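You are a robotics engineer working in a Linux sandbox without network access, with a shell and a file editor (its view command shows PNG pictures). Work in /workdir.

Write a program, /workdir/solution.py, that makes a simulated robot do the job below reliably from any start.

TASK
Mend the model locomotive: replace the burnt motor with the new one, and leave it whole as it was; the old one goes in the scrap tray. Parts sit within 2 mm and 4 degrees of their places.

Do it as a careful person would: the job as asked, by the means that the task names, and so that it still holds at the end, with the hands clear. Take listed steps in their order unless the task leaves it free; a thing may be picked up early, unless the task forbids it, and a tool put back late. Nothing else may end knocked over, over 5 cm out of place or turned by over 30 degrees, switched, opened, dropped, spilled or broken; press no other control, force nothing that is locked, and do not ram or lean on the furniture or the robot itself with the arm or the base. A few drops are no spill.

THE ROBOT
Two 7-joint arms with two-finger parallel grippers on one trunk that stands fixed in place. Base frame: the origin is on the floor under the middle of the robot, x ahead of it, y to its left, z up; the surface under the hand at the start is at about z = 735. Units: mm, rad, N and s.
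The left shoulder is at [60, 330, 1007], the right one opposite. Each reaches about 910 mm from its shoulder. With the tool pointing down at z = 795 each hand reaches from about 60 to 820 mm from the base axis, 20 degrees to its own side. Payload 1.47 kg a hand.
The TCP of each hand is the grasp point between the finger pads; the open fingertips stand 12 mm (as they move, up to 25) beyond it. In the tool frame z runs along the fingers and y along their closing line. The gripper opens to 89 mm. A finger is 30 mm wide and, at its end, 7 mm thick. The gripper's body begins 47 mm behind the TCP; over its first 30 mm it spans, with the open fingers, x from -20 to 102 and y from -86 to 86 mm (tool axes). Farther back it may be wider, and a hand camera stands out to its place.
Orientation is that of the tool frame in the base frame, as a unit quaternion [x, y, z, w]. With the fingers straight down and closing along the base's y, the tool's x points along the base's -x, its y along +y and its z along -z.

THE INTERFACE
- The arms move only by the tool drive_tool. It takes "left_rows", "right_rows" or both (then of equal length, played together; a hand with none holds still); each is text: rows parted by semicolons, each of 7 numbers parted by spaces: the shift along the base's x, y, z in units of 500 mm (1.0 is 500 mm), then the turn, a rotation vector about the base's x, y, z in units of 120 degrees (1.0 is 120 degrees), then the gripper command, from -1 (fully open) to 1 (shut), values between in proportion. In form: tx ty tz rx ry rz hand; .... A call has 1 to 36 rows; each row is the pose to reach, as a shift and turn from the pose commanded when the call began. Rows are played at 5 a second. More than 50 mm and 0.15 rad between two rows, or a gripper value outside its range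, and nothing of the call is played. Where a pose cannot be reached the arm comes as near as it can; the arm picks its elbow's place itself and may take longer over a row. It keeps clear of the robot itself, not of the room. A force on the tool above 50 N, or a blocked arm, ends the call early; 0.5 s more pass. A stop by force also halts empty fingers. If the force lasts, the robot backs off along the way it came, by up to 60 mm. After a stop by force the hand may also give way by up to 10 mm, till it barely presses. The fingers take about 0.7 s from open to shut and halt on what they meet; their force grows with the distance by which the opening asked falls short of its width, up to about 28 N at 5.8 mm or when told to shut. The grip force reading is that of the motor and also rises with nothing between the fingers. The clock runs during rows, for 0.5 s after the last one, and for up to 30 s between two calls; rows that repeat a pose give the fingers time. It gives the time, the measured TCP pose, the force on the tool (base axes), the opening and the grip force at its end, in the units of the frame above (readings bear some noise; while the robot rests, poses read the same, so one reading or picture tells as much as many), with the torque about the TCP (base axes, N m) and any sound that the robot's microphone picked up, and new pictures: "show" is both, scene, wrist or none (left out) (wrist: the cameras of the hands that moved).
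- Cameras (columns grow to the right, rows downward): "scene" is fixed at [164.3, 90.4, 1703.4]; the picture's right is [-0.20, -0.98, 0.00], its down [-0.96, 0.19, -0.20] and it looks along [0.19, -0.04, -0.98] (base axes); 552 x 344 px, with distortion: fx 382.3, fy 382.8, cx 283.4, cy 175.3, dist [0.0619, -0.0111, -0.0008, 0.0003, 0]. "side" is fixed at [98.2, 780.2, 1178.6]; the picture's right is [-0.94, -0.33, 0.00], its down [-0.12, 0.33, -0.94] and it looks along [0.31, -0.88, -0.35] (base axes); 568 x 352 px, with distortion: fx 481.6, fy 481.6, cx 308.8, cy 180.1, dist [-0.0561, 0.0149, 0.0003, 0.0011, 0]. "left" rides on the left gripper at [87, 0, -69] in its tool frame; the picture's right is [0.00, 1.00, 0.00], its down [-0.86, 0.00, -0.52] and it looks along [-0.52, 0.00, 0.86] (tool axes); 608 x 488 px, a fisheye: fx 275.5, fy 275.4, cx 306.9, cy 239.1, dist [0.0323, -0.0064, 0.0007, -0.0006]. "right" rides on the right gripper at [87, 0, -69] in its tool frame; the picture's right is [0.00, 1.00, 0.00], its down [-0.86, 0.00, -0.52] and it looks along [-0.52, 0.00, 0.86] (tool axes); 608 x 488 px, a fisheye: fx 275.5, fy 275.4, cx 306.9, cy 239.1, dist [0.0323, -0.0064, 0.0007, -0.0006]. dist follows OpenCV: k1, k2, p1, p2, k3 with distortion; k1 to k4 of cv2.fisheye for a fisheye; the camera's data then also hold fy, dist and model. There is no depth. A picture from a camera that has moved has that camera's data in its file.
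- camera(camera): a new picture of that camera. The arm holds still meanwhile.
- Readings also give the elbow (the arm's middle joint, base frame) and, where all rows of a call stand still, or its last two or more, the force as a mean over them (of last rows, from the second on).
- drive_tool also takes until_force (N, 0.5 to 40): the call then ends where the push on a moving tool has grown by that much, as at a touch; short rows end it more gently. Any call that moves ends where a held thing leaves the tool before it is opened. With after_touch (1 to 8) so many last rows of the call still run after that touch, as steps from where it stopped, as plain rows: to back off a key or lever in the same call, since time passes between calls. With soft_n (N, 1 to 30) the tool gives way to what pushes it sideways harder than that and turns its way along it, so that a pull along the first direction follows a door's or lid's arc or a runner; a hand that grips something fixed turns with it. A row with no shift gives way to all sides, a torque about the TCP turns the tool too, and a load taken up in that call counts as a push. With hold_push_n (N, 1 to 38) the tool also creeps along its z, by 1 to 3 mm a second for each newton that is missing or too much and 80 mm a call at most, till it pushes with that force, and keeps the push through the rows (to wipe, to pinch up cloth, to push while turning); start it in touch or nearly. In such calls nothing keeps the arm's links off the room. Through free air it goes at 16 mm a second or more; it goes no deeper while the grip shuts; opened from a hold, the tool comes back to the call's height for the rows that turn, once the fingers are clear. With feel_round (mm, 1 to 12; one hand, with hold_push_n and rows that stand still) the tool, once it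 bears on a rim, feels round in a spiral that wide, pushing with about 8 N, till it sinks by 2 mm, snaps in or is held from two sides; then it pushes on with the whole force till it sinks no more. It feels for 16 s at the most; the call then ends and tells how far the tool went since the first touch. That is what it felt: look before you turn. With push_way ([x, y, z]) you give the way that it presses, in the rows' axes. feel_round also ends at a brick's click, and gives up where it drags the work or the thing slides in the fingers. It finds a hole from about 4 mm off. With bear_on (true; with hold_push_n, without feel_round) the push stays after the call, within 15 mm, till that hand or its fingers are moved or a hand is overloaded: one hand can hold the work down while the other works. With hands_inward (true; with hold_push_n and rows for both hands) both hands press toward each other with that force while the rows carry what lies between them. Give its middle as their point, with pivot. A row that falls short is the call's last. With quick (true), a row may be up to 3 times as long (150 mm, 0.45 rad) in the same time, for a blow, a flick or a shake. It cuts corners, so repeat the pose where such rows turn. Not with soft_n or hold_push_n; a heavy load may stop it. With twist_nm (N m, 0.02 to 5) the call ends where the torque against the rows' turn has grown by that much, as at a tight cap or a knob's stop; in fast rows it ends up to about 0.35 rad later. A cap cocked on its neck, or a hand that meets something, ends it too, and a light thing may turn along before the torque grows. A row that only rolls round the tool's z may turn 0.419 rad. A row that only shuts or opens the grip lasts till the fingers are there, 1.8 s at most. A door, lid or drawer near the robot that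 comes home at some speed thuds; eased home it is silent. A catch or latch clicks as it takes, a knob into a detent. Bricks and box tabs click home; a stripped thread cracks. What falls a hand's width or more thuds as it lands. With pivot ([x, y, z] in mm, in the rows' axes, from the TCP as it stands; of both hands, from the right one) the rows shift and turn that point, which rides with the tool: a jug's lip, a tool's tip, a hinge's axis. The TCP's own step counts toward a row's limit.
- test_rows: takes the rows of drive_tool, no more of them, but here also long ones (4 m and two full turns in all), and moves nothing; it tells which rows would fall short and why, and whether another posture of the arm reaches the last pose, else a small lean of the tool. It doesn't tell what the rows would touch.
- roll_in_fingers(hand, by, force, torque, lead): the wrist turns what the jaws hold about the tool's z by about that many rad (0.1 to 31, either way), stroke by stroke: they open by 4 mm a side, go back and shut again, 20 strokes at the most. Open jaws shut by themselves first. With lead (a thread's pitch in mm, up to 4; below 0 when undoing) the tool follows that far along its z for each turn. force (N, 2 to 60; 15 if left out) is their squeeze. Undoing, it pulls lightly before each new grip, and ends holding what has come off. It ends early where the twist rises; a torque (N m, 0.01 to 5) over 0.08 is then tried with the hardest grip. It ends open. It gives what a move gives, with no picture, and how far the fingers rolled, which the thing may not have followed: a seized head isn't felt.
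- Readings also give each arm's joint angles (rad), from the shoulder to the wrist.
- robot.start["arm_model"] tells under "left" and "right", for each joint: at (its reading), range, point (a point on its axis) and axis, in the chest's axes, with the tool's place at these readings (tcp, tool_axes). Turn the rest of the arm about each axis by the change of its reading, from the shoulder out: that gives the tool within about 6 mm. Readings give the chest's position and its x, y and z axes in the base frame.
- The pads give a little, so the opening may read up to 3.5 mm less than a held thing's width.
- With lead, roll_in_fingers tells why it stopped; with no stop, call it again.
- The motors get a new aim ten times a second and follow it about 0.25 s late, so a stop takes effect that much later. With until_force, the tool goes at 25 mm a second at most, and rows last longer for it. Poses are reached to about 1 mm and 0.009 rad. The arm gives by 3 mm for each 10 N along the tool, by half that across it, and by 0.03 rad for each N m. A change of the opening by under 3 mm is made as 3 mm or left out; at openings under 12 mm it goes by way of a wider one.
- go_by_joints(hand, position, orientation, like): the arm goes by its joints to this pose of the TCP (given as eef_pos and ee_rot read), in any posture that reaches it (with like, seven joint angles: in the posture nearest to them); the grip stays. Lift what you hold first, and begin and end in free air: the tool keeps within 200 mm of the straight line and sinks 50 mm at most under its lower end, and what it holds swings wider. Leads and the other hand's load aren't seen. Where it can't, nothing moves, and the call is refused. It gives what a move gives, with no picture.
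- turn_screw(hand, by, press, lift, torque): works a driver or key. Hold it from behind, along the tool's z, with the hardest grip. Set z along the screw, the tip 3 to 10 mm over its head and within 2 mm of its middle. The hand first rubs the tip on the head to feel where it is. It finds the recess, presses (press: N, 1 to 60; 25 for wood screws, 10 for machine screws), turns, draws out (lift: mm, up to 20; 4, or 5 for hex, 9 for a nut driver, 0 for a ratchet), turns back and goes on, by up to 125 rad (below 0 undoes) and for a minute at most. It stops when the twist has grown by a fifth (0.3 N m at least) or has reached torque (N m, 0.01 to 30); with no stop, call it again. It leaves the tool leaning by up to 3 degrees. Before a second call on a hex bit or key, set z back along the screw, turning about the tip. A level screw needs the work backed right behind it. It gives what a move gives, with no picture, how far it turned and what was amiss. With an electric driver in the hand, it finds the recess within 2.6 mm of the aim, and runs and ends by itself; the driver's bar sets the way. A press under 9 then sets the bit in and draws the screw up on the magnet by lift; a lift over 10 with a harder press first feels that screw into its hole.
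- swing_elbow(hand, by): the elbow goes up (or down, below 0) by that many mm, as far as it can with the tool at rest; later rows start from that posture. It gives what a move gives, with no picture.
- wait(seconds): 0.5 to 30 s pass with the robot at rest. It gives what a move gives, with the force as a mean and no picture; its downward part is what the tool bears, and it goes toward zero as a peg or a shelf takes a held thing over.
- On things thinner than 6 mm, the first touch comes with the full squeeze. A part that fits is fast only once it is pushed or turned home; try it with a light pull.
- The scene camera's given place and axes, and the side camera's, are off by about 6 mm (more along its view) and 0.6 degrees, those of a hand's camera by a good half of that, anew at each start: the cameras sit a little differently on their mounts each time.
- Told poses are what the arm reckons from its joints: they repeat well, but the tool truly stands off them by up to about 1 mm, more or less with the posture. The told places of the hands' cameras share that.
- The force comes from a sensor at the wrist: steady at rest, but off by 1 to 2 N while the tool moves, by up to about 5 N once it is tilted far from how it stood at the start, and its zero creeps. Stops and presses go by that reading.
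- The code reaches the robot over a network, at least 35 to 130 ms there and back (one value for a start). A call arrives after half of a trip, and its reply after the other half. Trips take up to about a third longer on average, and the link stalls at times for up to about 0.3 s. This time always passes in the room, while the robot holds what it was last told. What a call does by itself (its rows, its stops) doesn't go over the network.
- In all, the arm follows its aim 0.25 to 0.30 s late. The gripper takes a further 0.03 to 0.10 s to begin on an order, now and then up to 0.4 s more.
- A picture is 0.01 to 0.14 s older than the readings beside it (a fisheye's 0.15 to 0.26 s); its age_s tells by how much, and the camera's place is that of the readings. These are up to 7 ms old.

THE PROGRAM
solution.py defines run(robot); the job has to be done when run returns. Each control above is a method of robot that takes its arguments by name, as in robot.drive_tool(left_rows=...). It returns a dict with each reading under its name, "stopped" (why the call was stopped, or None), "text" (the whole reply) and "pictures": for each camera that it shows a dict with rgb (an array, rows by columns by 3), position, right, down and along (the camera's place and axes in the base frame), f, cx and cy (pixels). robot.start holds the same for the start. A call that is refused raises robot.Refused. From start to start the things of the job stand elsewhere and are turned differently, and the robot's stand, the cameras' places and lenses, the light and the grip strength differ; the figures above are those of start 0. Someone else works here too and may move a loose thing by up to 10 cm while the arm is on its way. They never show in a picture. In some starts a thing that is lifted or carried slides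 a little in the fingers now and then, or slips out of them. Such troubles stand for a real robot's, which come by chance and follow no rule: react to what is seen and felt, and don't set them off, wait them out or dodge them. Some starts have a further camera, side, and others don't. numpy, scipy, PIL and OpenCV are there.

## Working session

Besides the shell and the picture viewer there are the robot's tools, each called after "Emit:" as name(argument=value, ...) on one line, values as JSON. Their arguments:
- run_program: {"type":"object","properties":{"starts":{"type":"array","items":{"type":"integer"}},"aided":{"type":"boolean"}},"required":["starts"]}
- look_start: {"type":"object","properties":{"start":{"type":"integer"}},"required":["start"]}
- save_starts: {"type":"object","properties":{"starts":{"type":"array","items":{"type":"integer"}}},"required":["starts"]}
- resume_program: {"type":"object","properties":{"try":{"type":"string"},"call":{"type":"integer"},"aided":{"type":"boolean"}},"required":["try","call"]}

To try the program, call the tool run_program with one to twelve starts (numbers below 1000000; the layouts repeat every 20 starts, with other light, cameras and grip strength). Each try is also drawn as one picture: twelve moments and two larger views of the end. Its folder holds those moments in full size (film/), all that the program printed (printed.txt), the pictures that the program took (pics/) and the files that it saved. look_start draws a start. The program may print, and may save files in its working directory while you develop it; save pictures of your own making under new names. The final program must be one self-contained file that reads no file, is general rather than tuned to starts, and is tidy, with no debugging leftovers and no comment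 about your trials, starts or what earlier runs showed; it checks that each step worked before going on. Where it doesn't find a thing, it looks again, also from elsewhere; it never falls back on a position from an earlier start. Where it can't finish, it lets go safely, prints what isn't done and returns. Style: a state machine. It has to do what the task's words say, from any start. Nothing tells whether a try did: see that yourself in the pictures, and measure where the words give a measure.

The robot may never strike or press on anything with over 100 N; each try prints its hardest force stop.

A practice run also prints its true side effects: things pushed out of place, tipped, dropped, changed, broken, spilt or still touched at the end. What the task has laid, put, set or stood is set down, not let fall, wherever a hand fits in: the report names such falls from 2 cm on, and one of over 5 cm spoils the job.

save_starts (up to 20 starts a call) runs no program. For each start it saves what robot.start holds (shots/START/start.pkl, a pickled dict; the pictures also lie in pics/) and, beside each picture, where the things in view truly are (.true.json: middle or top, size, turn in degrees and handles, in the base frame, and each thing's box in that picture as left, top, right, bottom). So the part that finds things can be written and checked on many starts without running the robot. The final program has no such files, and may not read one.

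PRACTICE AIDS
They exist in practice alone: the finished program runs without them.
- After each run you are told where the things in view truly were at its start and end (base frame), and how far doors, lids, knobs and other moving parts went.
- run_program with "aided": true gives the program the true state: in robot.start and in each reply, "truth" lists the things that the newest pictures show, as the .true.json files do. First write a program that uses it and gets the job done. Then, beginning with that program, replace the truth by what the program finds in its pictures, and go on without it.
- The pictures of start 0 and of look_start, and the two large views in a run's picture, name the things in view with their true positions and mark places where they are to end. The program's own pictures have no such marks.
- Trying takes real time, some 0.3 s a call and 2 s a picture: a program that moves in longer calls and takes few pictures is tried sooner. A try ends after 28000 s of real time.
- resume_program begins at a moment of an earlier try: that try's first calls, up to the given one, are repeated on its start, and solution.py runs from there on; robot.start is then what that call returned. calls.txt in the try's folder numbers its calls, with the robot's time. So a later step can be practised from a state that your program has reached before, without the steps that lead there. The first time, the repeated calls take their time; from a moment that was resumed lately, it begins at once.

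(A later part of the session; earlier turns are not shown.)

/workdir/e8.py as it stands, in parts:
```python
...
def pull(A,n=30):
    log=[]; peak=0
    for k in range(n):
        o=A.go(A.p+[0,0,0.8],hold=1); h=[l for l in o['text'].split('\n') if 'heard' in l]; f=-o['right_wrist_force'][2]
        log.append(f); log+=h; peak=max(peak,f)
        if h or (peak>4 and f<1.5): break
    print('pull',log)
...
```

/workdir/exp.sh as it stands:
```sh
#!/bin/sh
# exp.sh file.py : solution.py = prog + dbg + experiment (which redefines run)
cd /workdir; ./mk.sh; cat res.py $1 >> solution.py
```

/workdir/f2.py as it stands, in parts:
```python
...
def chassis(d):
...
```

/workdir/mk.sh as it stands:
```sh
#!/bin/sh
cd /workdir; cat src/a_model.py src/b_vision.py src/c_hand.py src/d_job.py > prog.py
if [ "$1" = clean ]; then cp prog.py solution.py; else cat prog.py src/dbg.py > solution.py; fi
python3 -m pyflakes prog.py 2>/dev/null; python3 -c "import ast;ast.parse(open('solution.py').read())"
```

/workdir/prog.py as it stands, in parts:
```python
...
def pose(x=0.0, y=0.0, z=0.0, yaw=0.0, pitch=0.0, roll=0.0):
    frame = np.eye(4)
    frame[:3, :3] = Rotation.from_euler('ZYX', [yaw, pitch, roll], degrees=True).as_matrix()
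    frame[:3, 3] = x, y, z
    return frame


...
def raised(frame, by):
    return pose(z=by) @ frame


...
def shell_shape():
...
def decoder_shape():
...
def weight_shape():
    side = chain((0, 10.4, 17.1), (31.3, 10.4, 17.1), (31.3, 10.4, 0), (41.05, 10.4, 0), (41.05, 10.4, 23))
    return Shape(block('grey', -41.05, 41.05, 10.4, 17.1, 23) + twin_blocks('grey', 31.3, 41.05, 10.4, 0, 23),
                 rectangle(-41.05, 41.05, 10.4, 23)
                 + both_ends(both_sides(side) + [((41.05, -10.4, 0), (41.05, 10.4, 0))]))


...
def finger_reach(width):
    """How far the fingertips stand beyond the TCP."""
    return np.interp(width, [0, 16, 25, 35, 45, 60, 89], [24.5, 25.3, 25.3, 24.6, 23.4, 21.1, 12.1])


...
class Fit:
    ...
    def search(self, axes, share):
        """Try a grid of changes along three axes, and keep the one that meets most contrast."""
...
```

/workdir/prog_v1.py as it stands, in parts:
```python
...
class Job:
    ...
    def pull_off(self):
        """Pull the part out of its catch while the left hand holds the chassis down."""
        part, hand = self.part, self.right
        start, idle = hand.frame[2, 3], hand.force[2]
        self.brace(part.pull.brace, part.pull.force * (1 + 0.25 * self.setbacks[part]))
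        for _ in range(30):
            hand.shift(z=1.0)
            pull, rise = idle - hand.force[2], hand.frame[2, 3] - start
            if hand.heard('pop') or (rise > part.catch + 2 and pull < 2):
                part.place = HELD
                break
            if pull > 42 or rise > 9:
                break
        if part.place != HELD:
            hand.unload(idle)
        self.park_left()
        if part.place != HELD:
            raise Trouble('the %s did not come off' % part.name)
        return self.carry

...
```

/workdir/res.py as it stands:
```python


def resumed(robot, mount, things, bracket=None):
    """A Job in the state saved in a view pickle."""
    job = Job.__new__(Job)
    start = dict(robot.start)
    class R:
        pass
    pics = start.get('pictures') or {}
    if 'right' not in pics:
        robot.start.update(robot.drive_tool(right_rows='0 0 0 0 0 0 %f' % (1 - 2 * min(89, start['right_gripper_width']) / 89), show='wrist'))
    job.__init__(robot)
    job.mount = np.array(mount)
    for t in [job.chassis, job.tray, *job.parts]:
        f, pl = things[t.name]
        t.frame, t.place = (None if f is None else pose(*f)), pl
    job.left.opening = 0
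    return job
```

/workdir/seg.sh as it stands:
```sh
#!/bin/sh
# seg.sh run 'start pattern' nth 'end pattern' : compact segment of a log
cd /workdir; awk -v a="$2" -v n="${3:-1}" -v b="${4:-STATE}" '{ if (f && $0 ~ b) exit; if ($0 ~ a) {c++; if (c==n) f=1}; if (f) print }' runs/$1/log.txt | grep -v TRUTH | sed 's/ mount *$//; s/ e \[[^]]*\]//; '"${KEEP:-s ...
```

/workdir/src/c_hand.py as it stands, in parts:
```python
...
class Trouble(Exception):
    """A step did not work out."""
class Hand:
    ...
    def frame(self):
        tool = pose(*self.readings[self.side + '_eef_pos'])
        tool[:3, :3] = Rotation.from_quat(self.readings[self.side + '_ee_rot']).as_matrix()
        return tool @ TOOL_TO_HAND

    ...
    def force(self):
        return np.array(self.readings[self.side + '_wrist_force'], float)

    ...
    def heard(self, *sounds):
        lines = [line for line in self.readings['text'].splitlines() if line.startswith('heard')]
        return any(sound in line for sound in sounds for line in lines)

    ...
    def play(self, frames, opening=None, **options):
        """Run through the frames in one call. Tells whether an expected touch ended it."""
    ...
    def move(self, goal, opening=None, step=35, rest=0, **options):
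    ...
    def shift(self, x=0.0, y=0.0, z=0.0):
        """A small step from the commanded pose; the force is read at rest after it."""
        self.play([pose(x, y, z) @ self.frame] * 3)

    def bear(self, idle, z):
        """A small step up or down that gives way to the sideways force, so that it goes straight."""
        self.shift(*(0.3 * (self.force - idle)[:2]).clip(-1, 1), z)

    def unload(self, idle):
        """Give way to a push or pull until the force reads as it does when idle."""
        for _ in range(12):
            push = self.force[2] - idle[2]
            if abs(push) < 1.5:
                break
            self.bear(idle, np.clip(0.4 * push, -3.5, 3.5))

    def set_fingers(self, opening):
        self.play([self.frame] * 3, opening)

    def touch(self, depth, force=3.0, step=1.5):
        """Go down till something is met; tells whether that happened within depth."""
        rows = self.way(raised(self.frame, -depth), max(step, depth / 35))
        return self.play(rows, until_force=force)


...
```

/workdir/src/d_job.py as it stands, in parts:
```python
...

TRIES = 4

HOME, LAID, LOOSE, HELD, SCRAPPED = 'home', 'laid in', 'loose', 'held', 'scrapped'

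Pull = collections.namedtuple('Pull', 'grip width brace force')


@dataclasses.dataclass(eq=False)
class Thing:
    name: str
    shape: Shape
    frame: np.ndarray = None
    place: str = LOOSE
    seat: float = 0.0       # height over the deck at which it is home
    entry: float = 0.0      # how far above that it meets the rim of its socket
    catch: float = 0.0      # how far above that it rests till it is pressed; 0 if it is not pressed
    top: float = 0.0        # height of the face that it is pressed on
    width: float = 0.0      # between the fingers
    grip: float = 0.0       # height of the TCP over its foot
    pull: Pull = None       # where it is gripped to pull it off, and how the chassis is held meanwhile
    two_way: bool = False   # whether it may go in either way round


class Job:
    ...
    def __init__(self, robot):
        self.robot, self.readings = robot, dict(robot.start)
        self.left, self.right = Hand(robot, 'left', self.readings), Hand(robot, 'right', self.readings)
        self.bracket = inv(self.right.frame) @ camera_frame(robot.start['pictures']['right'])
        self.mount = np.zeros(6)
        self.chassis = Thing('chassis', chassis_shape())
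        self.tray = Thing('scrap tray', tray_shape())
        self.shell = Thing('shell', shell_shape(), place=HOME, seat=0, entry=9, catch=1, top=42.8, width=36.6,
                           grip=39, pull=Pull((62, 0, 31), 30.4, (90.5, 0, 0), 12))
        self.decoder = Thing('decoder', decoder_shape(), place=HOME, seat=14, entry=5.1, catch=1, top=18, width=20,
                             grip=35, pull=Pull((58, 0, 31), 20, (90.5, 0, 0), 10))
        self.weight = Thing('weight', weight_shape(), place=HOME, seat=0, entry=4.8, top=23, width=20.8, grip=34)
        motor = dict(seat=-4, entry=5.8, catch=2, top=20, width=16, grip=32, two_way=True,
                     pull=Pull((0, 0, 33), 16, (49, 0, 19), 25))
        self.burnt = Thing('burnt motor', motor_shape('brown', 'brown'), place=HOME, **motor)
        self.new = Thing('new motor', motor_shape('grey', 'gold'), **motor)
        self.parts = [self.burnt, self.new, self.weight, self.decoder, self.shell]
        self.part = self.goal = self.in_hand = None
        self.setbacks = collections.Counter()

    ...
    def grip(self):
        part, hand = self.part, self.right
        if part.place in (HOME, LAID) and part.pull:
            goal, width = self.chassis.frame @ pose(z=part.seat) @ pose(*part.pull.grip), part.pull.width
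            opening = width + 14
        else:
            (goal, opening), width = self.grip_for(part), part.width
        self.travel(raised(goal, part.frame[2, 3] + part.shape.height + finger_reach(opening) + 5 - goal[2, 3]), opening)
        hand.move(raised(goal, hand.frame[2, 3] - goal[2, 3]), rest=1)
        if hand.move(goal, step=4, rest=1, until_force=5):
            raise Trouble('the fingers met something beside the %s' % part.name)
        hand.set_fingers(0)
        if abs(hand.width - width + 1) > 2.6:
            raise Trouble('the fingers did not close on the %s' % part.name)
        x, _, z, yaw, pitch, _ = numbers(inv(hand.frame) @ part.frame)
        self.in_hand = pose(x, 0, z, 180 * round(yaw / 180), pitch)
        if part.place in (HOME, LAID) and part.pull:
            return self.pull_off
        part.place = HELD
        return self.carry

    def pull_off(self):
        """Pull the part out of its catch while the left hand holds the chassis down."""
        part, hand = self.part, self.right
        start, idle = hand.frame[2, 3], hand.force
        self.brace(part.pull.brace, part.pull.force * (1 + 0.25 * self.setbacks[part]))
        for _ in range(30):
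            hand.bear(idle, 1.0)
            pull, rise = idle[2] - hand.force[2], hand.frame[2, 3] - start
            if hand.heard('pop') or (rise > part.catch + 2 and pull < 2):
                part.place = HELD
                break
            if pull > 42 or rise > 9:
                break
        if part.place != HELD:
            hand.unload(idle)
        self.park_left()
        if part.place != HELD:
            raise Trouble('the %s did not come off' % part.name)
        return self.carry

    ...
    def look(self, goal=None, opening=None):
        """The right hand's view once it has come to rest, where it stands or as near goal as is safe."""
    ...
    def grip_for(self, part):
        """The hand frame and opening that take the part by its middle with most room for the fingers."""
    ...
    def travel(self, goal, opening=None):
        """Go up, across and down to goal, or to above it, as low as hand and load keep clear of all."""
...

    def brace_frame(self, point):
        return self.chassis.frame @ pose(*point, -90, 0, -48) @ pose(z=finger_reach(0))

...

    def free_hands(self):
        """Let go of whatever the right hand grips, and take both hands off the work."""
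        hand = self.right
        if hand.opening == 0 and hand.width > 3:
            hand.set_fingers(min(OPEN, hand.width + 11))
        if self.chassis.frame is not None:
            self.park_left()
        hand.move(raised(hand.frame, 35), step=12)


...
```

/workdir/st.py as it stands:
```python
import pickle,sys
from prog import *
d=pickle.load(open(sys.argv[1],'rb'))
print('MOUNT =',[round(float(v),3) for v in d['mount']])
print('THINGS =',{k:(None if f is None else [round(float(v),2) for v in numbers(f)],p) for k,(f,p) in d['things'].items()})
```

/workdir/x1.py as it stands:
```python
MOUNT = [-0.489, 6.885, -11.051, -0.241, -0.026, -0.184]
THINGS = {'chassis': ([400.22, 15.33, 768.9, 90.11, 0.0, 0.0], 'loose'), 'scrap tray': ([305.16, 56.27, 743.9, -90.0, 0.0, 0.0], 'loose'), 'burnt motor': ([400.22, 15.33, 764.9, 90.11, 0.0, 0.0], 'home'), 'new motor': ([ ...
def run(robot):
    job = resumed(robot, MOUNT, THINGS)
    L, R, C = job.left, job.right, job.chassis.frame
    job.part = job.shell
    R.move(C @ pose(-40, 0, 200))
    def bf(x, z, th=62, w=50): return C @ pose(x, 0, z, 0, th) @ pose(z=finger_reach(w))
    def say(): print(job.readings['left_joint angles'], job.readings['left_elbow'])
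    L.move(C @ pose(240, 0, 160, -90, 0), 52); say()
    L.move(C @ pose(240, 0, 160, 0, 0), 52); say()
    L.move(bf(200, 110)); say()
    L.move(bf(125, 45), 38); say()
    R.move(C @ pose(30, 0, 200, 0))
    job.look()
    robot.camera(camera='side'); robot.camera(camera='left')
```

```bash
cd /workdir; ls runs/021_start2/pics; cut -c1-130 runs/021_start2/log.txt; python3 - <<'EOF'
import cv2,glob,numpy as np
f=sorted(glob.glob('runs/021_start2/pics/*.png'))
g=lambda k:[cv2.imread(x) for x in f if k in x][-1]
a,b,c=g('right'),g('left'),g('side')
c=cv2.resize(c[60:304,130:434],None,fx=2,fy=2,interpolation=cv2.INTER_CUBIC)
cv2.imwrite('m.png',np.hstack([a[:,70:540],b[:,70:540],c]))
EOF
```

```text
037_right.json
037_right.png
046_right.json
046_right.png
047_side.json
047_side.png
048_left.json
048_left.png
    1 r n4 [ 400.4  -24.4  969.  -270.2   -0.1   -0.2] e [ 0.3 -0.1  0.1 -0.3 -0.1 -0.2] F [-0.3  0.1  0.2] T [-0.01, -0.05, -0.01
    2 l n7 [400.4 255.1 929.6   0.   -0.1   0. ] e [ 0.6 -0.2  0.7 -0.1 -0.1  0. ] F [ 0.4  0.  -0.2] T [-0.02, 0.06, 0.01] w 52.0
    3 l n13 [399.3 255.3 928.   90.2   0.2   0.1] e [-0.   0.5 -0.9  0.1  0.2  0.1] F [0.  0.1 0.2] T [-0.02, 0.0, 0.0] w 52.0 L0.
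    4 l n9 [399.9 235.7 889.4  90.1  62.1  -0.1] e [ 0.3 -0.1  0.3 -0.   0.1 -0. ] F [-0.2 -1.1 -0.3] T [0.04, -0.02, 0.01] w 52.0
    5 l n3 [398.5 159.7 824.8  90.1  62.1   0.1] e [-0.5  1.4 -0.4 -0.   0.1  0.2] F [-0.7 -1.1 -0.5] T [0.01, -0.05, 0.08] w 38.1
    6 r n2 [ 400.7   45.4  968.5 -269.9    0.1   -0.1] e [ 0.1 -0.5 -0.4 -0.   0.1 -0.1] F [ 0.  -0.3 -0.2] T [0.05, -0.01, 0.0] w
    7 r n4 [ 400.4   45.3  968.7 -269.8   -0.1   -0.1] e [-0.1  0.3  0.2  0.1 -0.2 -0. ] F [-0.3 -0.2  0. ] T [0.04, -0.05, 0.0] w
```

View /workdir/m.png

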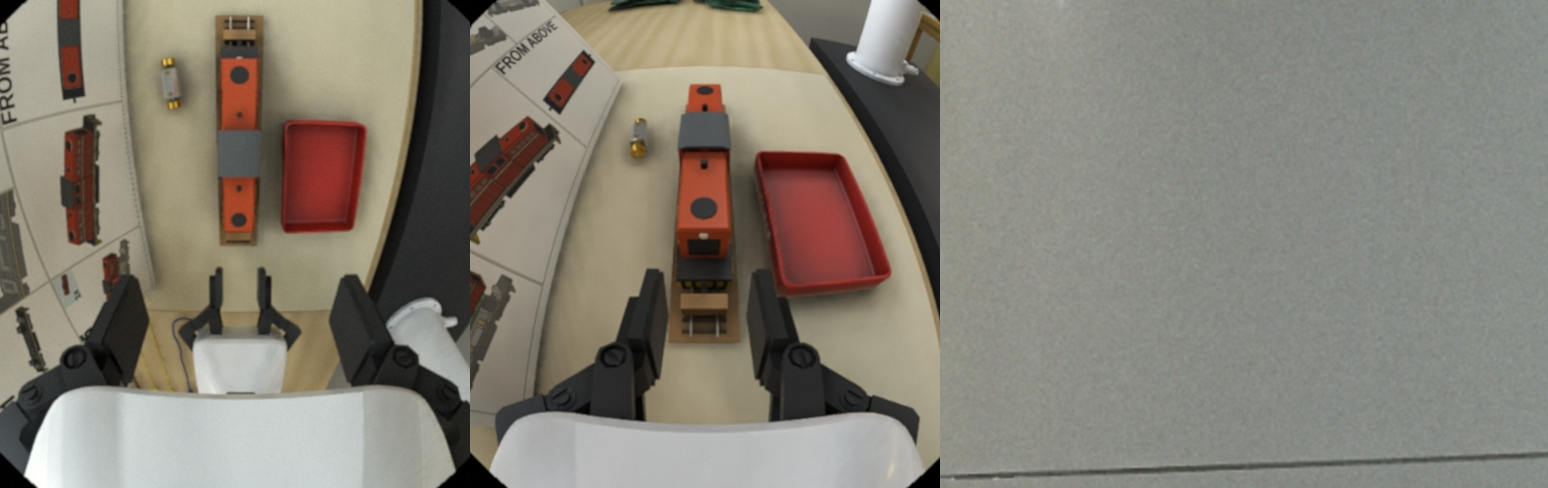

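```bash
cd /workdir; (python3 st.py runs/018_start2/v009.pkl; cat <<'EOF'
def run(robot):
    job = resumed(robot, MOUNT, THINGS)
    L, R, C = job.left, job.right, job.chassis.frame
    job.part = job.shell
    def bf(x, z, th=62, w=37): return C @ pose(x, 0, z, 0, th) @ pose(z=finger_reach(w))
    L.move(C @ pose(240, 0, 160, -90, 0), 50)
    L.move(C @ pose(240, 0, 160, 0, 0), 50)
    L.move(bf(200, 110))
    R.move(C @ pose(0, 0, 80), 50, rest=2)
    R.move(C @ pose(0, 0, 39), step=4, rest=1, until_force=5)
    R.set_fingers(0)
    L.move(bf(130, 40), rest=1)
    L.move(bf(45, 20), step=10, rest=1, until_force=5)
    L.move(bf(45, 7), step=4, rest=1, until_force=5)
    idle = L.force
    L.set_fingers(0)
    for _ in range(3): L.bear(idle, 0)
    L.play([L.frame] * 4, hold_push_n=30, push_way=[0, 0, -1])
    L.shift()
    idle = R.force
    for _ in range(30):
        R.shift(z=1)
        if R.heard('pop'): break
    R.shift()
    robot.camera(camera='left')
    L.set_fingers(50)
    L.move(bf(45, 25), step=5)
    L.move(bf(200, 110))
    R.move(raised(R.frame, 30), step=5)
    job.look()
EOF
) > x1.py; ./exp.sh x1.py
```

```text
(no output)
```

Emit:
resume_program(try="018_start2", call=27, aided=true)

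```text
start 2: the program ran to its end; ended at 103 s after 31 calls; force stops 0; side effects: loco shell is still touched; picture: runs/022_start2/film.png
truly, at the start (base frame, mm): new motor middle [469.0, -49.0, 754.0], turned 96.0 degrees; locomotive shell middle [400.0, 15.0, 790.0], turned -90.0 degrees; scrap tray top [307.0, 53.0, 748.0], turned 93.0 degrees; locomotive chassis middle [400.0, 15.0, 770.0], turned -90.0 degrees; locomotive leaflet middle [617.0, 15.0, 877.0], turned -90.0 degrees; scrap tray middle [307.0, 53.0, 756.0], turned 93.0 degrees; cream project board middle [460.0, 15.0, 749.0], turned -90.0 degrees
truly, at the end (base frame, mm): new motor middle [469.0, -49.0, 754.0], turned 96.0 degrees; locomotive shell middle [400.0, 15.0, 829.0], turned -90.0 degrees; scrap tray top [307.0, 53.0, 748.0], turned 93.0 degrees; locomotive chassis middle [400.0, 15.0, 770.0], turned -90.0 degrees; cream project board middle [460.0, 15.0, 749.0], turned -90.0 degrees; scrap tray middle [307.0, 53.0, 756.0], turned 93.0 degrees; locomotive leaflet middle [617.0, 15.0, 877.0], turned -90.0 degrees; blue lead middle [490.0, 421.0, 737.0]; yellow lead middle [575.0, 421.0, 737.0]; yellow plug middle [555.0, 575.0, 741.0], turned -180.0 degrees; yellow plug middle [595.0, 575.0, 741.0], turned -180.0 degrees
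```

```bash
cd /workdir; cat runs/022_start2/log.txt | sed 's/ e \[[^]]*\]//; s/  */ /g; s/\[ /[/g; s/ \]/]/g' | cut -c1-190 | tail -n +6
```

```text
 6 r n3 [400.4 15.1 808.3 -269.8 -0.1 -0.1] F [-0.4 -0.2 0.2] T [0.05, -0.11, -0.01] w 36.5 L-0.3 
 7 l n4 [399.9 167.1 820.1 90. 61.8 -0.2] F [0. -0.8 -0.6] T [-0.01, -0.01, -0.01] w 49.9 L-0.6 
 8 l n10 [400.1 81.7 800.6 90.9 61.9 0.7] F [0.2 -0.9 -0.2] T [0.04, 0.01, -0.03] w 49.9 L-0.2 until_force
 9 l n5 [399.4 82.3 787.5 89.8 62.2 -0.5] F [-0.3 -1.2 -0.3] T [0.04, -0.03, 0.04] w 49.9 L-0.3 until_force
 10 l n3 [400.8 82.9 787.6 89.8 62.2 -0.8] F [2.1 -0.3 0.3] T [-0.01, -0.03, 0.16] w 36.8 L0.3 
 11 l n3 [401.1 82.9 787.6 89.6 62.2 -0.8] F [0.9 -0.4 0.1] T [0.09, 0.06, 0.07] w 36.8 L0.1 
 12 l n3 [401.3 82.9 787.6 89.6 62.2 -0.8] F [0.4 -0.6 -0.2] T [-0.05, -0.03, 0.08] w 36.8 L-0.2 
 13 l n3 [401.3 82.9 787.6 89.6 62.2 -0.8] F [0.1 -0.6 -0.2] T [-0.05, 0.01, 0.08] w 36.8 L-0.2 
 14 l n4 [401.3 82.3 782.8 88.7 63. -1.4] F [-1.5 3.7 23.2] T [-0.23, 0.13, 0.07] w 36.8 L23.2 hold_push_n push_way
 15 l n3 [401.3 82.2 782.8 88.7 63. -1.4] F [-1.3 3.8 23.2] T [-0.24, 0.13, 0.04] w 36.8 L23.2 
 16 r n3 [400.2 14.9 808.3 -269.8 -0.1 -0.2] F [1.2 -0.3 -2.3] T [0.03, -0.13, 0.0] w 36.5 L23.3 
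 17 r n3 [400.2 14.9 808.3 -269.8 -0.1 -0.2] F [1.3 -0.3 -5.5] T [0.07, -0.16, -0.02] w 36.5 L23.1 
 18 r n3 [400.1 14.8 808.3 -269.8 -0.1 -0.2] F [1.4 0. -8.5] T [0.06, -0.15, -0.05] w 36.5 L23.0 
 19 r n3 [400. 14.7 808.3 -269.8 -0.1 -0.2] F [1.3 0. -11.6] T [0.06, -0.16, -0.09] w 36.5 L23.0 
 20 r n3 [399.9 14.6 808.4 -270. 0. -0.3] F [1.7 0.1 -13.8] T [0.04, -0.2, -0.13] w 36.5 L22.8 
 21 r n3 [399.9 14.5 808.5 -270. 0. -0.3] F [1.8 -0.6 -13.8] T [0.04, -0.16, -0.12] w 36.5 L22.5 
 22 r n3 [399.7 14.6 808.9 -270. 0.3 -0.3] F [2.2 -0.1 -15.9] T [-0.15, -0.2, -0.17] w 36.5 L23.0 
 23 r n3 [399.9 14.7 809.3 -270. 0.5 -0.2] F [1.5 -0.5 -17.] T [-0.23, -0.2, -0.16] w 36.5 L22.8 
 24 r n3 [400.9 15.2 817.9 -269.8 -0.1 -0.1] F [-0.1 0. -0.7] T [0.0, -0.02, -0.01] w 36.5 L17.6 heard: pop
 25 r n3 [399.9 15.2 817.1 -269.8 -0.1 -0.1] F [-0.5 -0.2 -0.8] T [0.03, -0.06, 0.0] w 36.5 L17.6 
 26 l n3 [401.2 82.2 781.2 89.3 62.9 -0.8] F [-0.2 -0.9 -0.1] T [0.04, -0.02, 0.02] w 49.6 L-0.1 
 27 l n5 [400.1 82.3 798.2 90.3 61.1 0.1] F [0.2 -1.3 0.] T [0.09, 0.01, -0.03] w 49.6 L0.0 
 28 l n6 [399.8 237.6 890.2 90.1 61.8 -0.1] F [-0.1 -1.2 -0.5] T [0.02, -0.02, 0.01] w 49.6 L-0.5 
 29 r n6 [400.1 14.9 846.9 -269.8 -0.1 -0.1] F [0.1 -0.3 -0.1] T [0.05, 0.02, -0.01] w 36.0 L-0.4 
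 30 r n4 [400.2 14.8 846.8 -269.8 -0.1 -0.1] F [-0.2 0. -0.3] T [0.01, -0.03, -0.01] w 36.0 L-0.6 show
 TRUTH new[469, -49, 754] y96.0 t0 shell[400, 15, 829] y-90.0 t0 chassis[400, 15, 770] y-90.0 t0 tray[307, 53, 756] y93.0 t0
```

```bash
cd /workdir; (python3 st.py runs/018_start2/v009.pkl; cat <<'EOF'
def run(robot):
    job = resumed(robot, MOUNT, THINGS)
    L, R, C = job.left, job.right, job.chassis.frame
    job.part = job.shell
    def bf(x, z, th=62, w=31.5): return C @ pose(x, 0, z, 0, th) @ pose(-15, 0, finger_reach(w))
    L.move(C @ pose(240, 0, 160, -90, 0), 44)
    L.move(C @ pose(240, 0, 160, 0, 0), 44)
    L.move(bf(200, 110))
    R.move(C @ pose(0, 0, 80), 50, rest=2)
    R.move(C @ pose(0, 0, 39), step=4, rest=1, until_force=5)
    R.set_fingers(0)
    L.move(bf(130, 25), rest=1)
    L.move(bf(43, 5), step=10, rest=1, until_force=5)
    idle = L.force
    L.set_fingers(31.5)
    for _ in range(2): L.bear(idle, 0)
    L.touch(12)
    L.play([L.frame] * 10, hold_push_n=34, push_way=[0, 0, -1])
    L.shift()
    idle = R.force
    for _ in range(30):
        R.shift(z=1)
        if R.heard('pop'): break
    R.shift()
    robot.camera(camera='left')
    L.unload(np.zeros(3))
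    L.move(bf(43, 8), 44, step=5)
    L.move(bf(200, 110))
    R.move(raised(R.frame, 30), step=5)
    job.look()
EOF
) > x1.py; ./exp.sh x1.py
```

```text
(no output)
```

Emit:
resume_program(try="018_start2", call=27, aided=true)

```text
start 2: the program ran to its end; ended at 107 s after 34 calls; force stops 0; side effects: loco shell is still touched; picture: runs/023_start2/film.png
truly, at the start (base frame, mm): new motor middle [469.0, -49.0, 754.0], turned 96.0 degrees; locomotive shell middle [400.0, 15.0, 790.0], turned -90.0 degrees; scrap tray top [307.0, 53.0, 748.0], turned 93.0 degrees; locomotive chassis middle [400.0, 15.0, 770.0], turned -90.0 degrees; locomotive leaflet middle [617.0, 15.0, 877.0], turned -90.0 degrees; scrap tray middle [307.0, 53.0, 756.0], turned 93.0 degrees; cream project board middle [460.0, 15.0, 749.0], turned -90.0 degrees
truly, at the end (base frame, mm): new motor middle [469.0, -49.0, 754.0], turned 96.0 degrees; locomotive shell middle [400.0, 15.0, 829.0], turned -90.0 degrees; scrap tray top [307.0, 53.0, 748.0], turned 93.0 degrees; locomotive chassis middle [400.0, 14.0, 770.0], turned -90.0 degrees; cream project board middle [460.0, 15.0, 749.0], turned -90.0 degrees; scrap tray middle [307.0, 53.0, 756.0], turned 93.0 degrees; locomotive leaflet middle [617.0, 15.0, 877.0], turned -90.0 degrees; blue lead middle [490.0, 421.0, 737.0]; yellow lead middle [575.0, 421.0, 737.0]; yellow plug middle [555.0, 575.0, 741.0], turned -180.0 degrees; yellow plug middle [595.0, 575.0, 741.0], turned -180.0 degrees
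```

```bash
cd /workdir; cat runs/023_start2/log.txt | sed 's/ e \[[^]]*\]//; s/  */ /g; s/\[ /[/g; s/ \]/]/g' | cut -c1-150 | tail -n +7
```

```text
 7 l n5 [399.9 160.1 818.3 89.8 62. -0.3] F [-0.1 -1. -0.1] T [0.05, -0.01, 0.01] w 44.0 L-0.1 
 8 l n10 [400.4 73.4 799.2 89.7 62.1 -0.4] F [-0.3 -0.8 -0.4] T [0.01, -0.04, 0.04] w 44.0 L-0.4 until_force
 9 l n3 [401.2 73.7 799.4 89.9 61.9 -0.6] F [2.5 -0.7 0.] T [0.05, -0.02, 0.07] w 31.7 L0.0 
 10 l n3 [401.5 73.7 799.4 89.7 62.1 -0.4] F [1.6 -0.7 -0.2] T [0.04, 0.0, 0.02] w 31.2 L-0.2 
 11 l n3 [401.6 73.7 799.4 89.7 62.1 -0.4] F [0.7 -0.5 -0.2] T [0.02, -0.02, 0.04] w 31.2 L-0.2 
 12 l n8 [401.6 73.7 794.6 89.8 62. -0.3] F [0.3 -0.8 0.4] T [0.02, 0.0, 0.02] w 31.2 L0.4 stopped in row 5 (left hand): the force on the tool changed
 13 l n10 [401.9 73.9 793.7 89. 63.2 -0.7] F [-2.7 5.7 32.9] T [-0.34, 0.23, -0.07] w 32.3 L32.9 hold_push_n push_way
 14 l n3 [401.9 73.9 793.7 89. 63.2 -0.7] F [-2.7 5.6 33.2] T [-0.29, 0.22, -0.07] w 32.3 L33.2 
 15 r n3 [400.5 15.9 808. -270.3 0.4 -0.2] F [1.9 0.2 -2.9] T [-0.01, -0.07, 0.02] w 36.0 L33.3 
 16 r n3 [400.5 15.9 808. -270.3 0.4 -0.2] F [2.7 0.2 -5.] T [0.05, -0.06, 0.01] w 36.0 L33.4 
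 17 r n3 [400.5 15.9 808. -270.3 0.4 -0.2] F [3.6 0.8 -7.1] T [0.02, -0.09, 0.01] w 36.0 L33.2 
 18 r n3 [400.4 15.9 808. -270.3 0.4 -0.2] F [4.6 1.1 -9.5] T [0.08, -0.12, 0.0] w 36.0 L33.5 
 19 r n3 [400. 15.6 807.9 -270.4 0.3 -0.2] F [5. 1.4 -10.9] T [0.09, -0.13, -0.04] w 36.0 L33.6 
 20 r n3 [399.7 15.4 807.9 -270.5 0.3 -0.2] F [5.4 1.5 -12.9] T [0.11, -0.17, -0.11] w 36.0 L33.2 
 21 r n3 [399.7 15.3 807.9 -270.5 0.3 -0.2] F [4.4 1.8 -14.7] T [0.08, -0.22, -0.12] w 36.0 L33.3 
 22 r n3 [399.5 15.1 807.9 -270.5 0.3 -0.2] F [4.8 1.6 -15.9] T [0.1, -0.18, -0.16] w 36.0 L33.4 
 23 r n3 [400.4 16.2 817. -270.3 0.4 -0.1] F [-0.2 0. -0.5] T [0.0, -0.03, -0.01] w 36.0 L34.0 heard: pop
 24 r n3 [400.3 16.2 816.9 -270.3 0.4 -0.1] F [-0.3 0. -0.4] T [0.0, -0.05, -0.01] w 36.0 L32.1 
 25 l n3 [401.3 73. 793.8 88.7 63.1 -1.] F [0. -0.6 24.6] T [-0.28, 0.11, -0.09] w 32.0 L24.6 
 26 l n3 [401.4 72.9 794. 89.2 62.7 -0.7] F [0. 0.3 17.4] T [-0.19, 0.06, -0.1] w 31.7 L17.4 
 27 l n3 [401.5 73.2 794.3 89.7 62.6 -0.5] F [1.7 -3.7 6.8] T [-0.15, 0.0, 0.02] w 31.2 L6.8 
 28 l n3 [401.5 73. 794.5 90.2 62.3 0.] F [0.1 -0.9 2.8] T [0.0, -0.02, 0.02] w 31.2 L2.8 
 29 l n3 [401.6 73. 794.6 90.4 62.2 0.1] F [0.3 -1.2 0.3] T [0.03, -0.02, 0.01] w 31.2 L0.3 
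 30 l n2 [399.6 73.5 802.7 90.4 62.2 0.1] F [-0.1 -0.7 -0.2] T [0.02, -0.02, 0.01] w 44.0 L-0.2 
 31 l n6 [400.3 230.2 903.2 89.5 61.9 -0.4] F [-0.3 -1.1 -0.3] T [0.04, -0.03, 0.03] w 44.0 L-0.3 
 32 r n6 [400.3 16. 847.4 -270.3 0.4 -0.1] F [-0.2 -0.1 -0.3] T [0.02, -0.03, 0.0] w 36.0 L-0.4 
 33 r n4 [400.4 16. 847.1 -270.3 0.4 -0.1] F [-0.2 -0.2 -0.6] T [0.04, -0.04, -0.01] w 36.0 L-0.3 show
 TRUTH new[469, -49, 754] y96.0 t0 shell[400, 15, 829] y-90.0 t0 chassis[400, 14, 770] y-90.0 t0 tray[307, 53, 756] y93.0 t0
```

```bash
cd /workdir; grep -n "TROUBLE" runs/018_start5/log.txt; n=$(grep -n "TROUBLE" runs/018_start5/log.txt | cut -d: -f1); sed -n "$((n-6)),$((n+16))p" runs/018_start5/log.txt | sed 's/ e \[[^]]*\]//; s/ T \[[^]]*\]//; s/  */ /g; s/\[ /[/g; s/ \]/]/g' | cut -c1-230; for r in 017_start0 018_start3 018_start4 018_start5; do ./seg.sh $r 'STATE grip decoder' 2 | tail -1; grep "slack 8 8" runs/$r/log.txt | sed 's/.*h\([0-9]*\) .*chg/h\1/; s/slack.*//; s/  */ /g; s/\[ /[/g; s/ \]/]/g' | tr '\n' ';'; echo; done
```

```text
146:TROUBLE carry the right hand was stopped: stopped in row 6 (right hand): the held thing left the tool; the commanded pose is now the measured one
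 86 r n2 [398.9 14.4 821.2 -268.8 0.2 -0.1] F [0.1 0. 0.2] w 32.8 L-1.9 
 87 r n6 [399.1 13.6 801.7 -268.9 -0.4 0.2] F [0.2 -0.3 -0.2] w 32.8 L-2.0 until_force
 88 r n3 [398.9 13.7 801.8 -268.7 -0.4 0.2] F [-0.4 0.1 0.1] w 20.9 L-1.9 
STATE carry weight t=142.4 mount 
 89 r n2 [399.8 14. 826.5 -268.7 -0.4 0.2] F [0.1 0.1 -1.2] w 20.9 L-2.0 
 90 r n6 [466.1 -111.7 827.2 -268.7 -0.3 -0.2] F [-0.1 -0.3 0.1] w 0.0 L-1.9 stopped in row 6 (right hand): the held thing left the tool; the commanded pose is now the measured one
TROUBLE carry the right hand was stopped: stopped in row 6 (right hand): the held thing left the tool; the commanded pose is now the measured one
STATE recover weight t=145.4 mount 
 91 l n1 [392.6 292. 899.3 1.4 -0.1 -48.3] F [0.6 2.5 -1.8] w 0.0 L-1.8 
 92 r n3 [466. -111.9 861.8 -268.5 -0.2 -0.2] F [0.4 -0.1 0.2] w 0.0 L-1.7 
STATE locate weight t=147.3 mount 
 93 r n3 [466.2 -101.9 798.8 -268.7 -0.1 0.1] F [0. -0.2 -0.2] w 88.9 L-1.7 
 94 r n4 [466. -101.9 799.2 -268.7 -0.1 0.1] F [0. -0.2 -0.3] w 88.9 L-1.7 show
 TRUTH new[329, 25, 754] y-43.0 t0 bridge[459, -92, 755] y-70.0 t0 decoder[240, 15, 753] y-89.0 t0 shell[312, -111, 765] y-90.0 t0 burnt[400, 14, 775] y-89.0 t0 chassis[400, 14, 770] y-89.0 t0 tray[285, 180, 756] y-90.0 t0
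 SPOT v16 h23 r38 [456.8 -81.6 742.9 -70.] 0.92
 FIT v16 h23 [453.7 -80.2 742.9 110.6 0. -0.] chg [2.4 2.5 0. 0.6 0. -0.] sup 0.27 slack 7 0.7
 95 r n14 [466.8 -101. 998.3 -268.7 -0.1 0.1] F [0.3 -0.2 0.] w 88.9 L-1.8 
 96 r n5 [379.3 -36.8 997.4 -268.8 0. 0.] F [0.1 -0.5 0.] w 88.9 L-1.7 
 97 r n4 [379.6 -36.7 997.5 -268.7 -0.1 0.1] F [-0.1 -0.4 0.] w 88.9 L-1.6 show
 TRUTH new[329, 25, 754] y-43.0 t0 bridge[459, -92, 755] y-70.0 t0 decoder[240, 15, 753] y-89.0 t0 shell[312, -111, 765] y-90.0 t0 burnt[400, 14, 775] y-89.0 t0 tray[285, 180, 756] y-90.0 t0 chassis[400, 14, 770] y-89.0 t0
 SPOT v17 h23 r340 [460.7 -90.2 742.9 -70.] 0.98
 98 r n9 [457.3 -80.7 799.3 -250.4 -0.1 0.1] F [0.3 -0.2 0.4] w 88.9 L-1.7 
 99 r n4 [457. -81.2 799.2 -250.4 -0.2 -0.] F [0.4 0.1 0.3] w 88.9 L-1.8 show
 228 r n3 [377.3 -160.6 778.4 -270. -0.1 0.1] F [-0.3 0.5 0.] w 19.5 
h43 [-0. 0.2 0.6 -0.1 0.2 -0.1] sup 0.84 ;h18 [-0.1 -0. 0.9 0.1 0.2 -0.] sup 0.84 ;h23 [0.1 0.1 0.8 -0. 0.5 -0.] sup 0.93 ;h20 [0.1 0. 0.7 -0. -0.4 -0.] sup 0.56 ;h20 [-0.3 0. 0.5 -0. -0.2 0.] sup 0.91 ;h23 [-1.1 0.1 1.3 0. 0.6 -0.] sup 0.81 ;h18 [-0.5 0.2 0.7 0. 0.2 -0.] sup 0.87 ;h43 [0.1 0.1 0.3 0.2 0.1 -0.] sup 0.71 ;
 239 r n3 [472.2 -33.4 778.5 -268.2 -0.2 -0.1] F [0.8 0. 1.7] w 18.7 
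h43 [-0. -0.2 0.4 0.4 0. 0.] sup 0.67 ;h18 [-0.1 -0.3 1.1 0.4 0.7 0.] sup 0.79 ;h23 [-0. -0. -1.7 0.1 0.4 -0.] sup 0.80 ;h20 [-0. 0. 0.7 0. -0.6 -0.] sup 0.47 ;h20 [-0.3 0.2 0.7 0.1 0.2 -0.] sup 0.82 ;h23 [-1.2 -0.1 1.5 0.1 0.4 0.] sup 0.78 ;h18 [-0.5 0.2 0.6 0.7 0.5 -0.] sup 0.95 ;h43 [-0.4 0.2 0.1 0.5 0.1 -0.] sup 0.72 ;
 229 r n3 [241.5 -111.6 779.5 -269.8 0.3 0.2] F [0.6 -0.7 -0.3] w 18.8 
h43 [-0.2 0.3 0.5 -0. -0. -0.1] sup 0.81 ;h18 [-0.1 0.2 1. 0. 0.6 -0.] sup 0.96 ;h23 [-0.2 0.2 0.9 -0. 0.4 -0.] sup 0.89 ;h20 [-0.2 0.1 0.9 -0. -0.6 -0.] sup 0.64 ;h20 [-0.2 0.2 0.5 0. 0.4 -0.] sup 0.95 ;h23 [-1.5 0.1 1.1 0.1 0.4 -0.] sup 0.83 ;h18 [-0.1 0.2 0.7 0.2 0.3 -0.] sup 0.85 ;h43 [-0.1 0.2 1. -0.2 0. -0.1] sup 0.78 ;
 234 r n3 [239. 14.2 777.7 -268.5 -0.2 -0.] F [0.1 -0.2 0.1] w 20.2 
h43 [-0.2 -0.2 0.5 0.2 0.3 0.1] sup 0.81 ;h18 [-0.2 -0.2 0.8 0.2 0.5 0.] sup 0.86 ;h23 [-0.7 0. 1.2 0.1 0.5 0.] sup 0.89 ;h20 [0.2 0. 0.6 0. -0.2 -0.] sup 0.42 ;h20 [-0.3 0.1 0.9 0. -0.1 -0.] sup 0.95 ;h23 [-0.5 -0. 1.2 0.1 0.4 -0.] sup 0.78 ;h18 [-0.3 0.1 0.8 0.1 0.4 -0.] sup 0.79 ;h43 [0.8 0. -2.8 0.2 -0.5 -0.] sup 0.64 ;
```

```bash
cd /workdir; python3 - <<'EOF'
p='src/d_job.py'; s=open(p).read()
def rep(a,b):
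    global s
    assert a in s, a
    s=s.replace(a,b)
def between(a,b,new):
    global s
    i=s.index(a); j=s.index(b,i); s=s[:i]+new+s[j:]
rep("""Pull = collections.namedtuple('Pull', 'grip width brace force')


""","\n")
rep("""    pull: Pull = None       # where it is gripped to pull it off, and how the chassis is held meanwhile
""","")
between("        self.shell = Thing(","        self.burnt =","""        self.shell = Thing('shell', shell_shape(), place=HOME, seat=0, entry=9, catch=1, top=42.8, width=36.6, grip=39)
        self.decoder = Thing('decoder', decoder_shape(), place=HOME, seat=14, entry=5.1, catch=1, top=18, width=19.6,
                             grip=36.5)
        self.weight = Thing('weight', weight_shape(), place=HOME, seat=0, entry=4.8, top=23, width=20.8, grip=34)
        motor = dict(seat=-4, entry=5.8, catch=2, top=20, width=16, grip=32, two_way=True)
""")
between("        if part.place in (HOME, LAID) and part.pull:\n            goal","        self.travel(raised(goal, part.frame","        goal, opening = self.grip_for(part)\n")
rep("abs(hand.width - width + 1)","abs(hand.width - part.width + 1)")
rep("        if part.place in (HOME, LAID) and part.pull:\n            return self.pull_off","        if part.place in (HOME, LAID) and part.catch:\n            return self.pull_off")
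rep("self.brace(part.pull.brace, part.pull.force * (1 + 0.25 * self.setbacks[part]))","self.brace()")
rep("            hand.bear(idle, 1.0)\n","            hand.shift(z=1.0)\n")
rep("if pull > 42 or rise > 9:","if pull > 38 or rise > 9:")
between("    def brace_frame(self, point):","    def free_hands(self):",'''    def brace_frame(self, x, z):
        """The left hand's frame, leaning along the chassis, with its fingers' lowest corners at x, z."""
        return self.chassis.frame @ pose(x, 0, z, 0, BRACE_LEAN) @ pose(-15, 0, finger_reach(BRACE_OPENING))

    def brace(self):
        """Hold the chassis down on its rails: the left fingers bear on the deck on both sides of the hood."""
        hand = self.left
        hand.move(self.brace_frame(130, 25), BRACE_OPENING + 13, rest=1)
        if hand.move(self.brace_frame(BRACE_AT, 5), step=10, rest=1, until_force=5):
            raise Trouble('the left hand met something on the chassis')
        idle = hand.force
        hand.set_fingers(BRACE_OPENING)
        for _ in range(2):
            hand.bear(idle, 0)
        if not hand.touch(10):
            raise Trouble('the left hand does not feel the deck')
        hand.play([hand.frame] * 10, hold_push_n=BRACE_FORCE, push_way=[0, 0, -1])
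        if hand.force[2] - idle[2] < 0.7 * BRACE_FORCE:
            raise Trouble('the left hand does not bear on the deck')

    def park_left(self):
        hand, goal = self.left, self.brace_frame(300, 130)
        if hand.frame[2, 3] < goal[2, 3] - 60:
            hand.unload(np.zeros(3))
            hand.move(raised(hand.frame, 6), BRACE_OPENING + 13, step=3)
            hand.move(self.brace_frame(130, 30), step=20)
        hand.move(goal, BRACE_OPENING + 13)

''')
rep("TRIES = 4\n","""# How the left hand holds the chassis down: between the bogies, so that all wheels stay on the rails.
BRACE_AT, BRACE_LEAN, BRACE_OPENING, BRACE_FORCE = 43.0, 62.0, 31.5, 34.0

TRIES = 4
""")
open(p,'w').write(s)
p='src/c_hand.py'; s=open(p).read()
rep("""        for _ in range(12):
            push = self.force[2] - idle[2]
            if abs(push) < 1.5:
                break""","""        for _ in range(12):
            push = self.force[2] - idle[2]
            if abs(push) < 4:
                break""")
open(p,'w').write(s)
EOF
./mk.sh; grep -n "feel_top(part, 3)" -B4 -A3 src/d_job.py
```

```text
232-        gap = self.feel_top(part, 6)
233-        for least in (14, 40):
234-            if part.catch and gap < part.catch + 2.2 and (least < 40 or gap > 0.5):
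235-                self.push_home(part, least)
236:                gap = self.feel_top(part, 3)
237-        hand.move(raised(hand.frame, 10))
238-        if gap > 0.6:
239-            raise Trouble('the %s stands %.1f mm too high' % (part.name, gap))
```

```bash
cd /workdir; sed -i 's/gap = self.feel_top(part, 3)/gap = self.feel_top(part, 5)/' src/d_job.py; ./mk.sh; cat > chk.py <<'EOF'
import sys,re,glob,os
# chk.py NNN : last TRUTH per thing in the log + troubles
for d in sorted(glob.glob('runs/%s_start*'%sys.argv[1]),key=lambda x:int(x.split('start')[1])):
    L=open(d+'/log.txt').read().splitlines()
    tr=[(i,l[8:90]) for i,l in enumerate(L) if l.startswith('TROUBLE')]
    slides=[]
    for l in L:
        m=re.search(r'FIT v\d+ h(\d+) .*chg \[(.*)\] sup ([\d.]+) slack 8 8',l)
        if m:
            c=[float(v) for v in m.group(2).split()]
            if abs(c[0]+0.3)>1.5 or abs(c[2]-0.8)>1.5 or abs(c[4])>1.5 or float(m.group(3))<0.4: slides.append('h%s x%.1f z%.1f p%.1f s%s'%(m.group(1),c[0],c[2],c[4],m.group(3)))
    tilts=sorted(set(re.findall(r'(\w+)\[[^\]]*\] y[-\d.]+ t([1-9]\d*)',' '.join(l for l in L if 'TRUTH' in l))))
    far=sum(1 for l in L if 'SPOT' in l and 'r340' in l)
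    print(d[5:],sum(l.startswith('    ') for l in L),'calls, wide spots',far,'|',open(d+'/printed.txt').read().strip().splitlines()[-1][:60],'| slides',slides,'| tilts',['%s%s'%t for t in tilts][:8])
    for t in tr[:5]: print('     ',*t)
EOF
python3 chk.py 018
```

```text
018_start2 96 calls, wide spots 2 | Not done: the new motor is not in place; the shell is not in | slides [] | tilts ['bridge10', 'burnt10', 'chassis10', 'decoder10']
      105 locate the decoder is not in its seat
      121 locate the decoder is not in its seat
      137 locate the decoder is not in its seat
      153 locate the decoder is not in its seat
      169 locate the decoder is not in its seat
018_start3 374 calls, wide spots 2 | The locomotive is mended. | slides ['h23 x-0.0 z-1.7 p0.4 s0.80'] | tilts ['decoder1']
018_start4 331 calls, wide spots 2 | The locomotive is mended. | slides [] | tilts ['decoder1']
018_start5 366 calls, wide spots 3 | The locomotive is mended. | slides ['h43 x0.8 z-2.8 p-0.5 s0.64'] | tilts ['burnt1', 'shell1']
      145 carry the right hand was stopped: stopped in row 6 (right hand): the held thing le
018_start6 96 calls, wide spots 2 | Not done: the new motor is not in place; the shell is not in | slides [] | tilts ['bridge10', 'burnt10', 'chassis10', 'decoder10']
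      105 locate the decoder is not in its seat
      121 locate the decoder is not in its seat
      137 locate the decoder is not in its seat
      153 locate the decoder is not in its seat
      169 locate the decoder is not in its seat
018_start7 98 calls, wide spots 2 | Not done: the new motor is not in place; the shell is not in | slides [] | tilts ['bridge10', 'burnt10', 'chassis10', 'decoder10']
      107 locate the decoder is not in its seat
      123 locate the decoder is not in its seat
      139 locate the decoder is not in its seat
      155 locate the decoder is not in its seat
      171 locate the decoder is not in its seat
```

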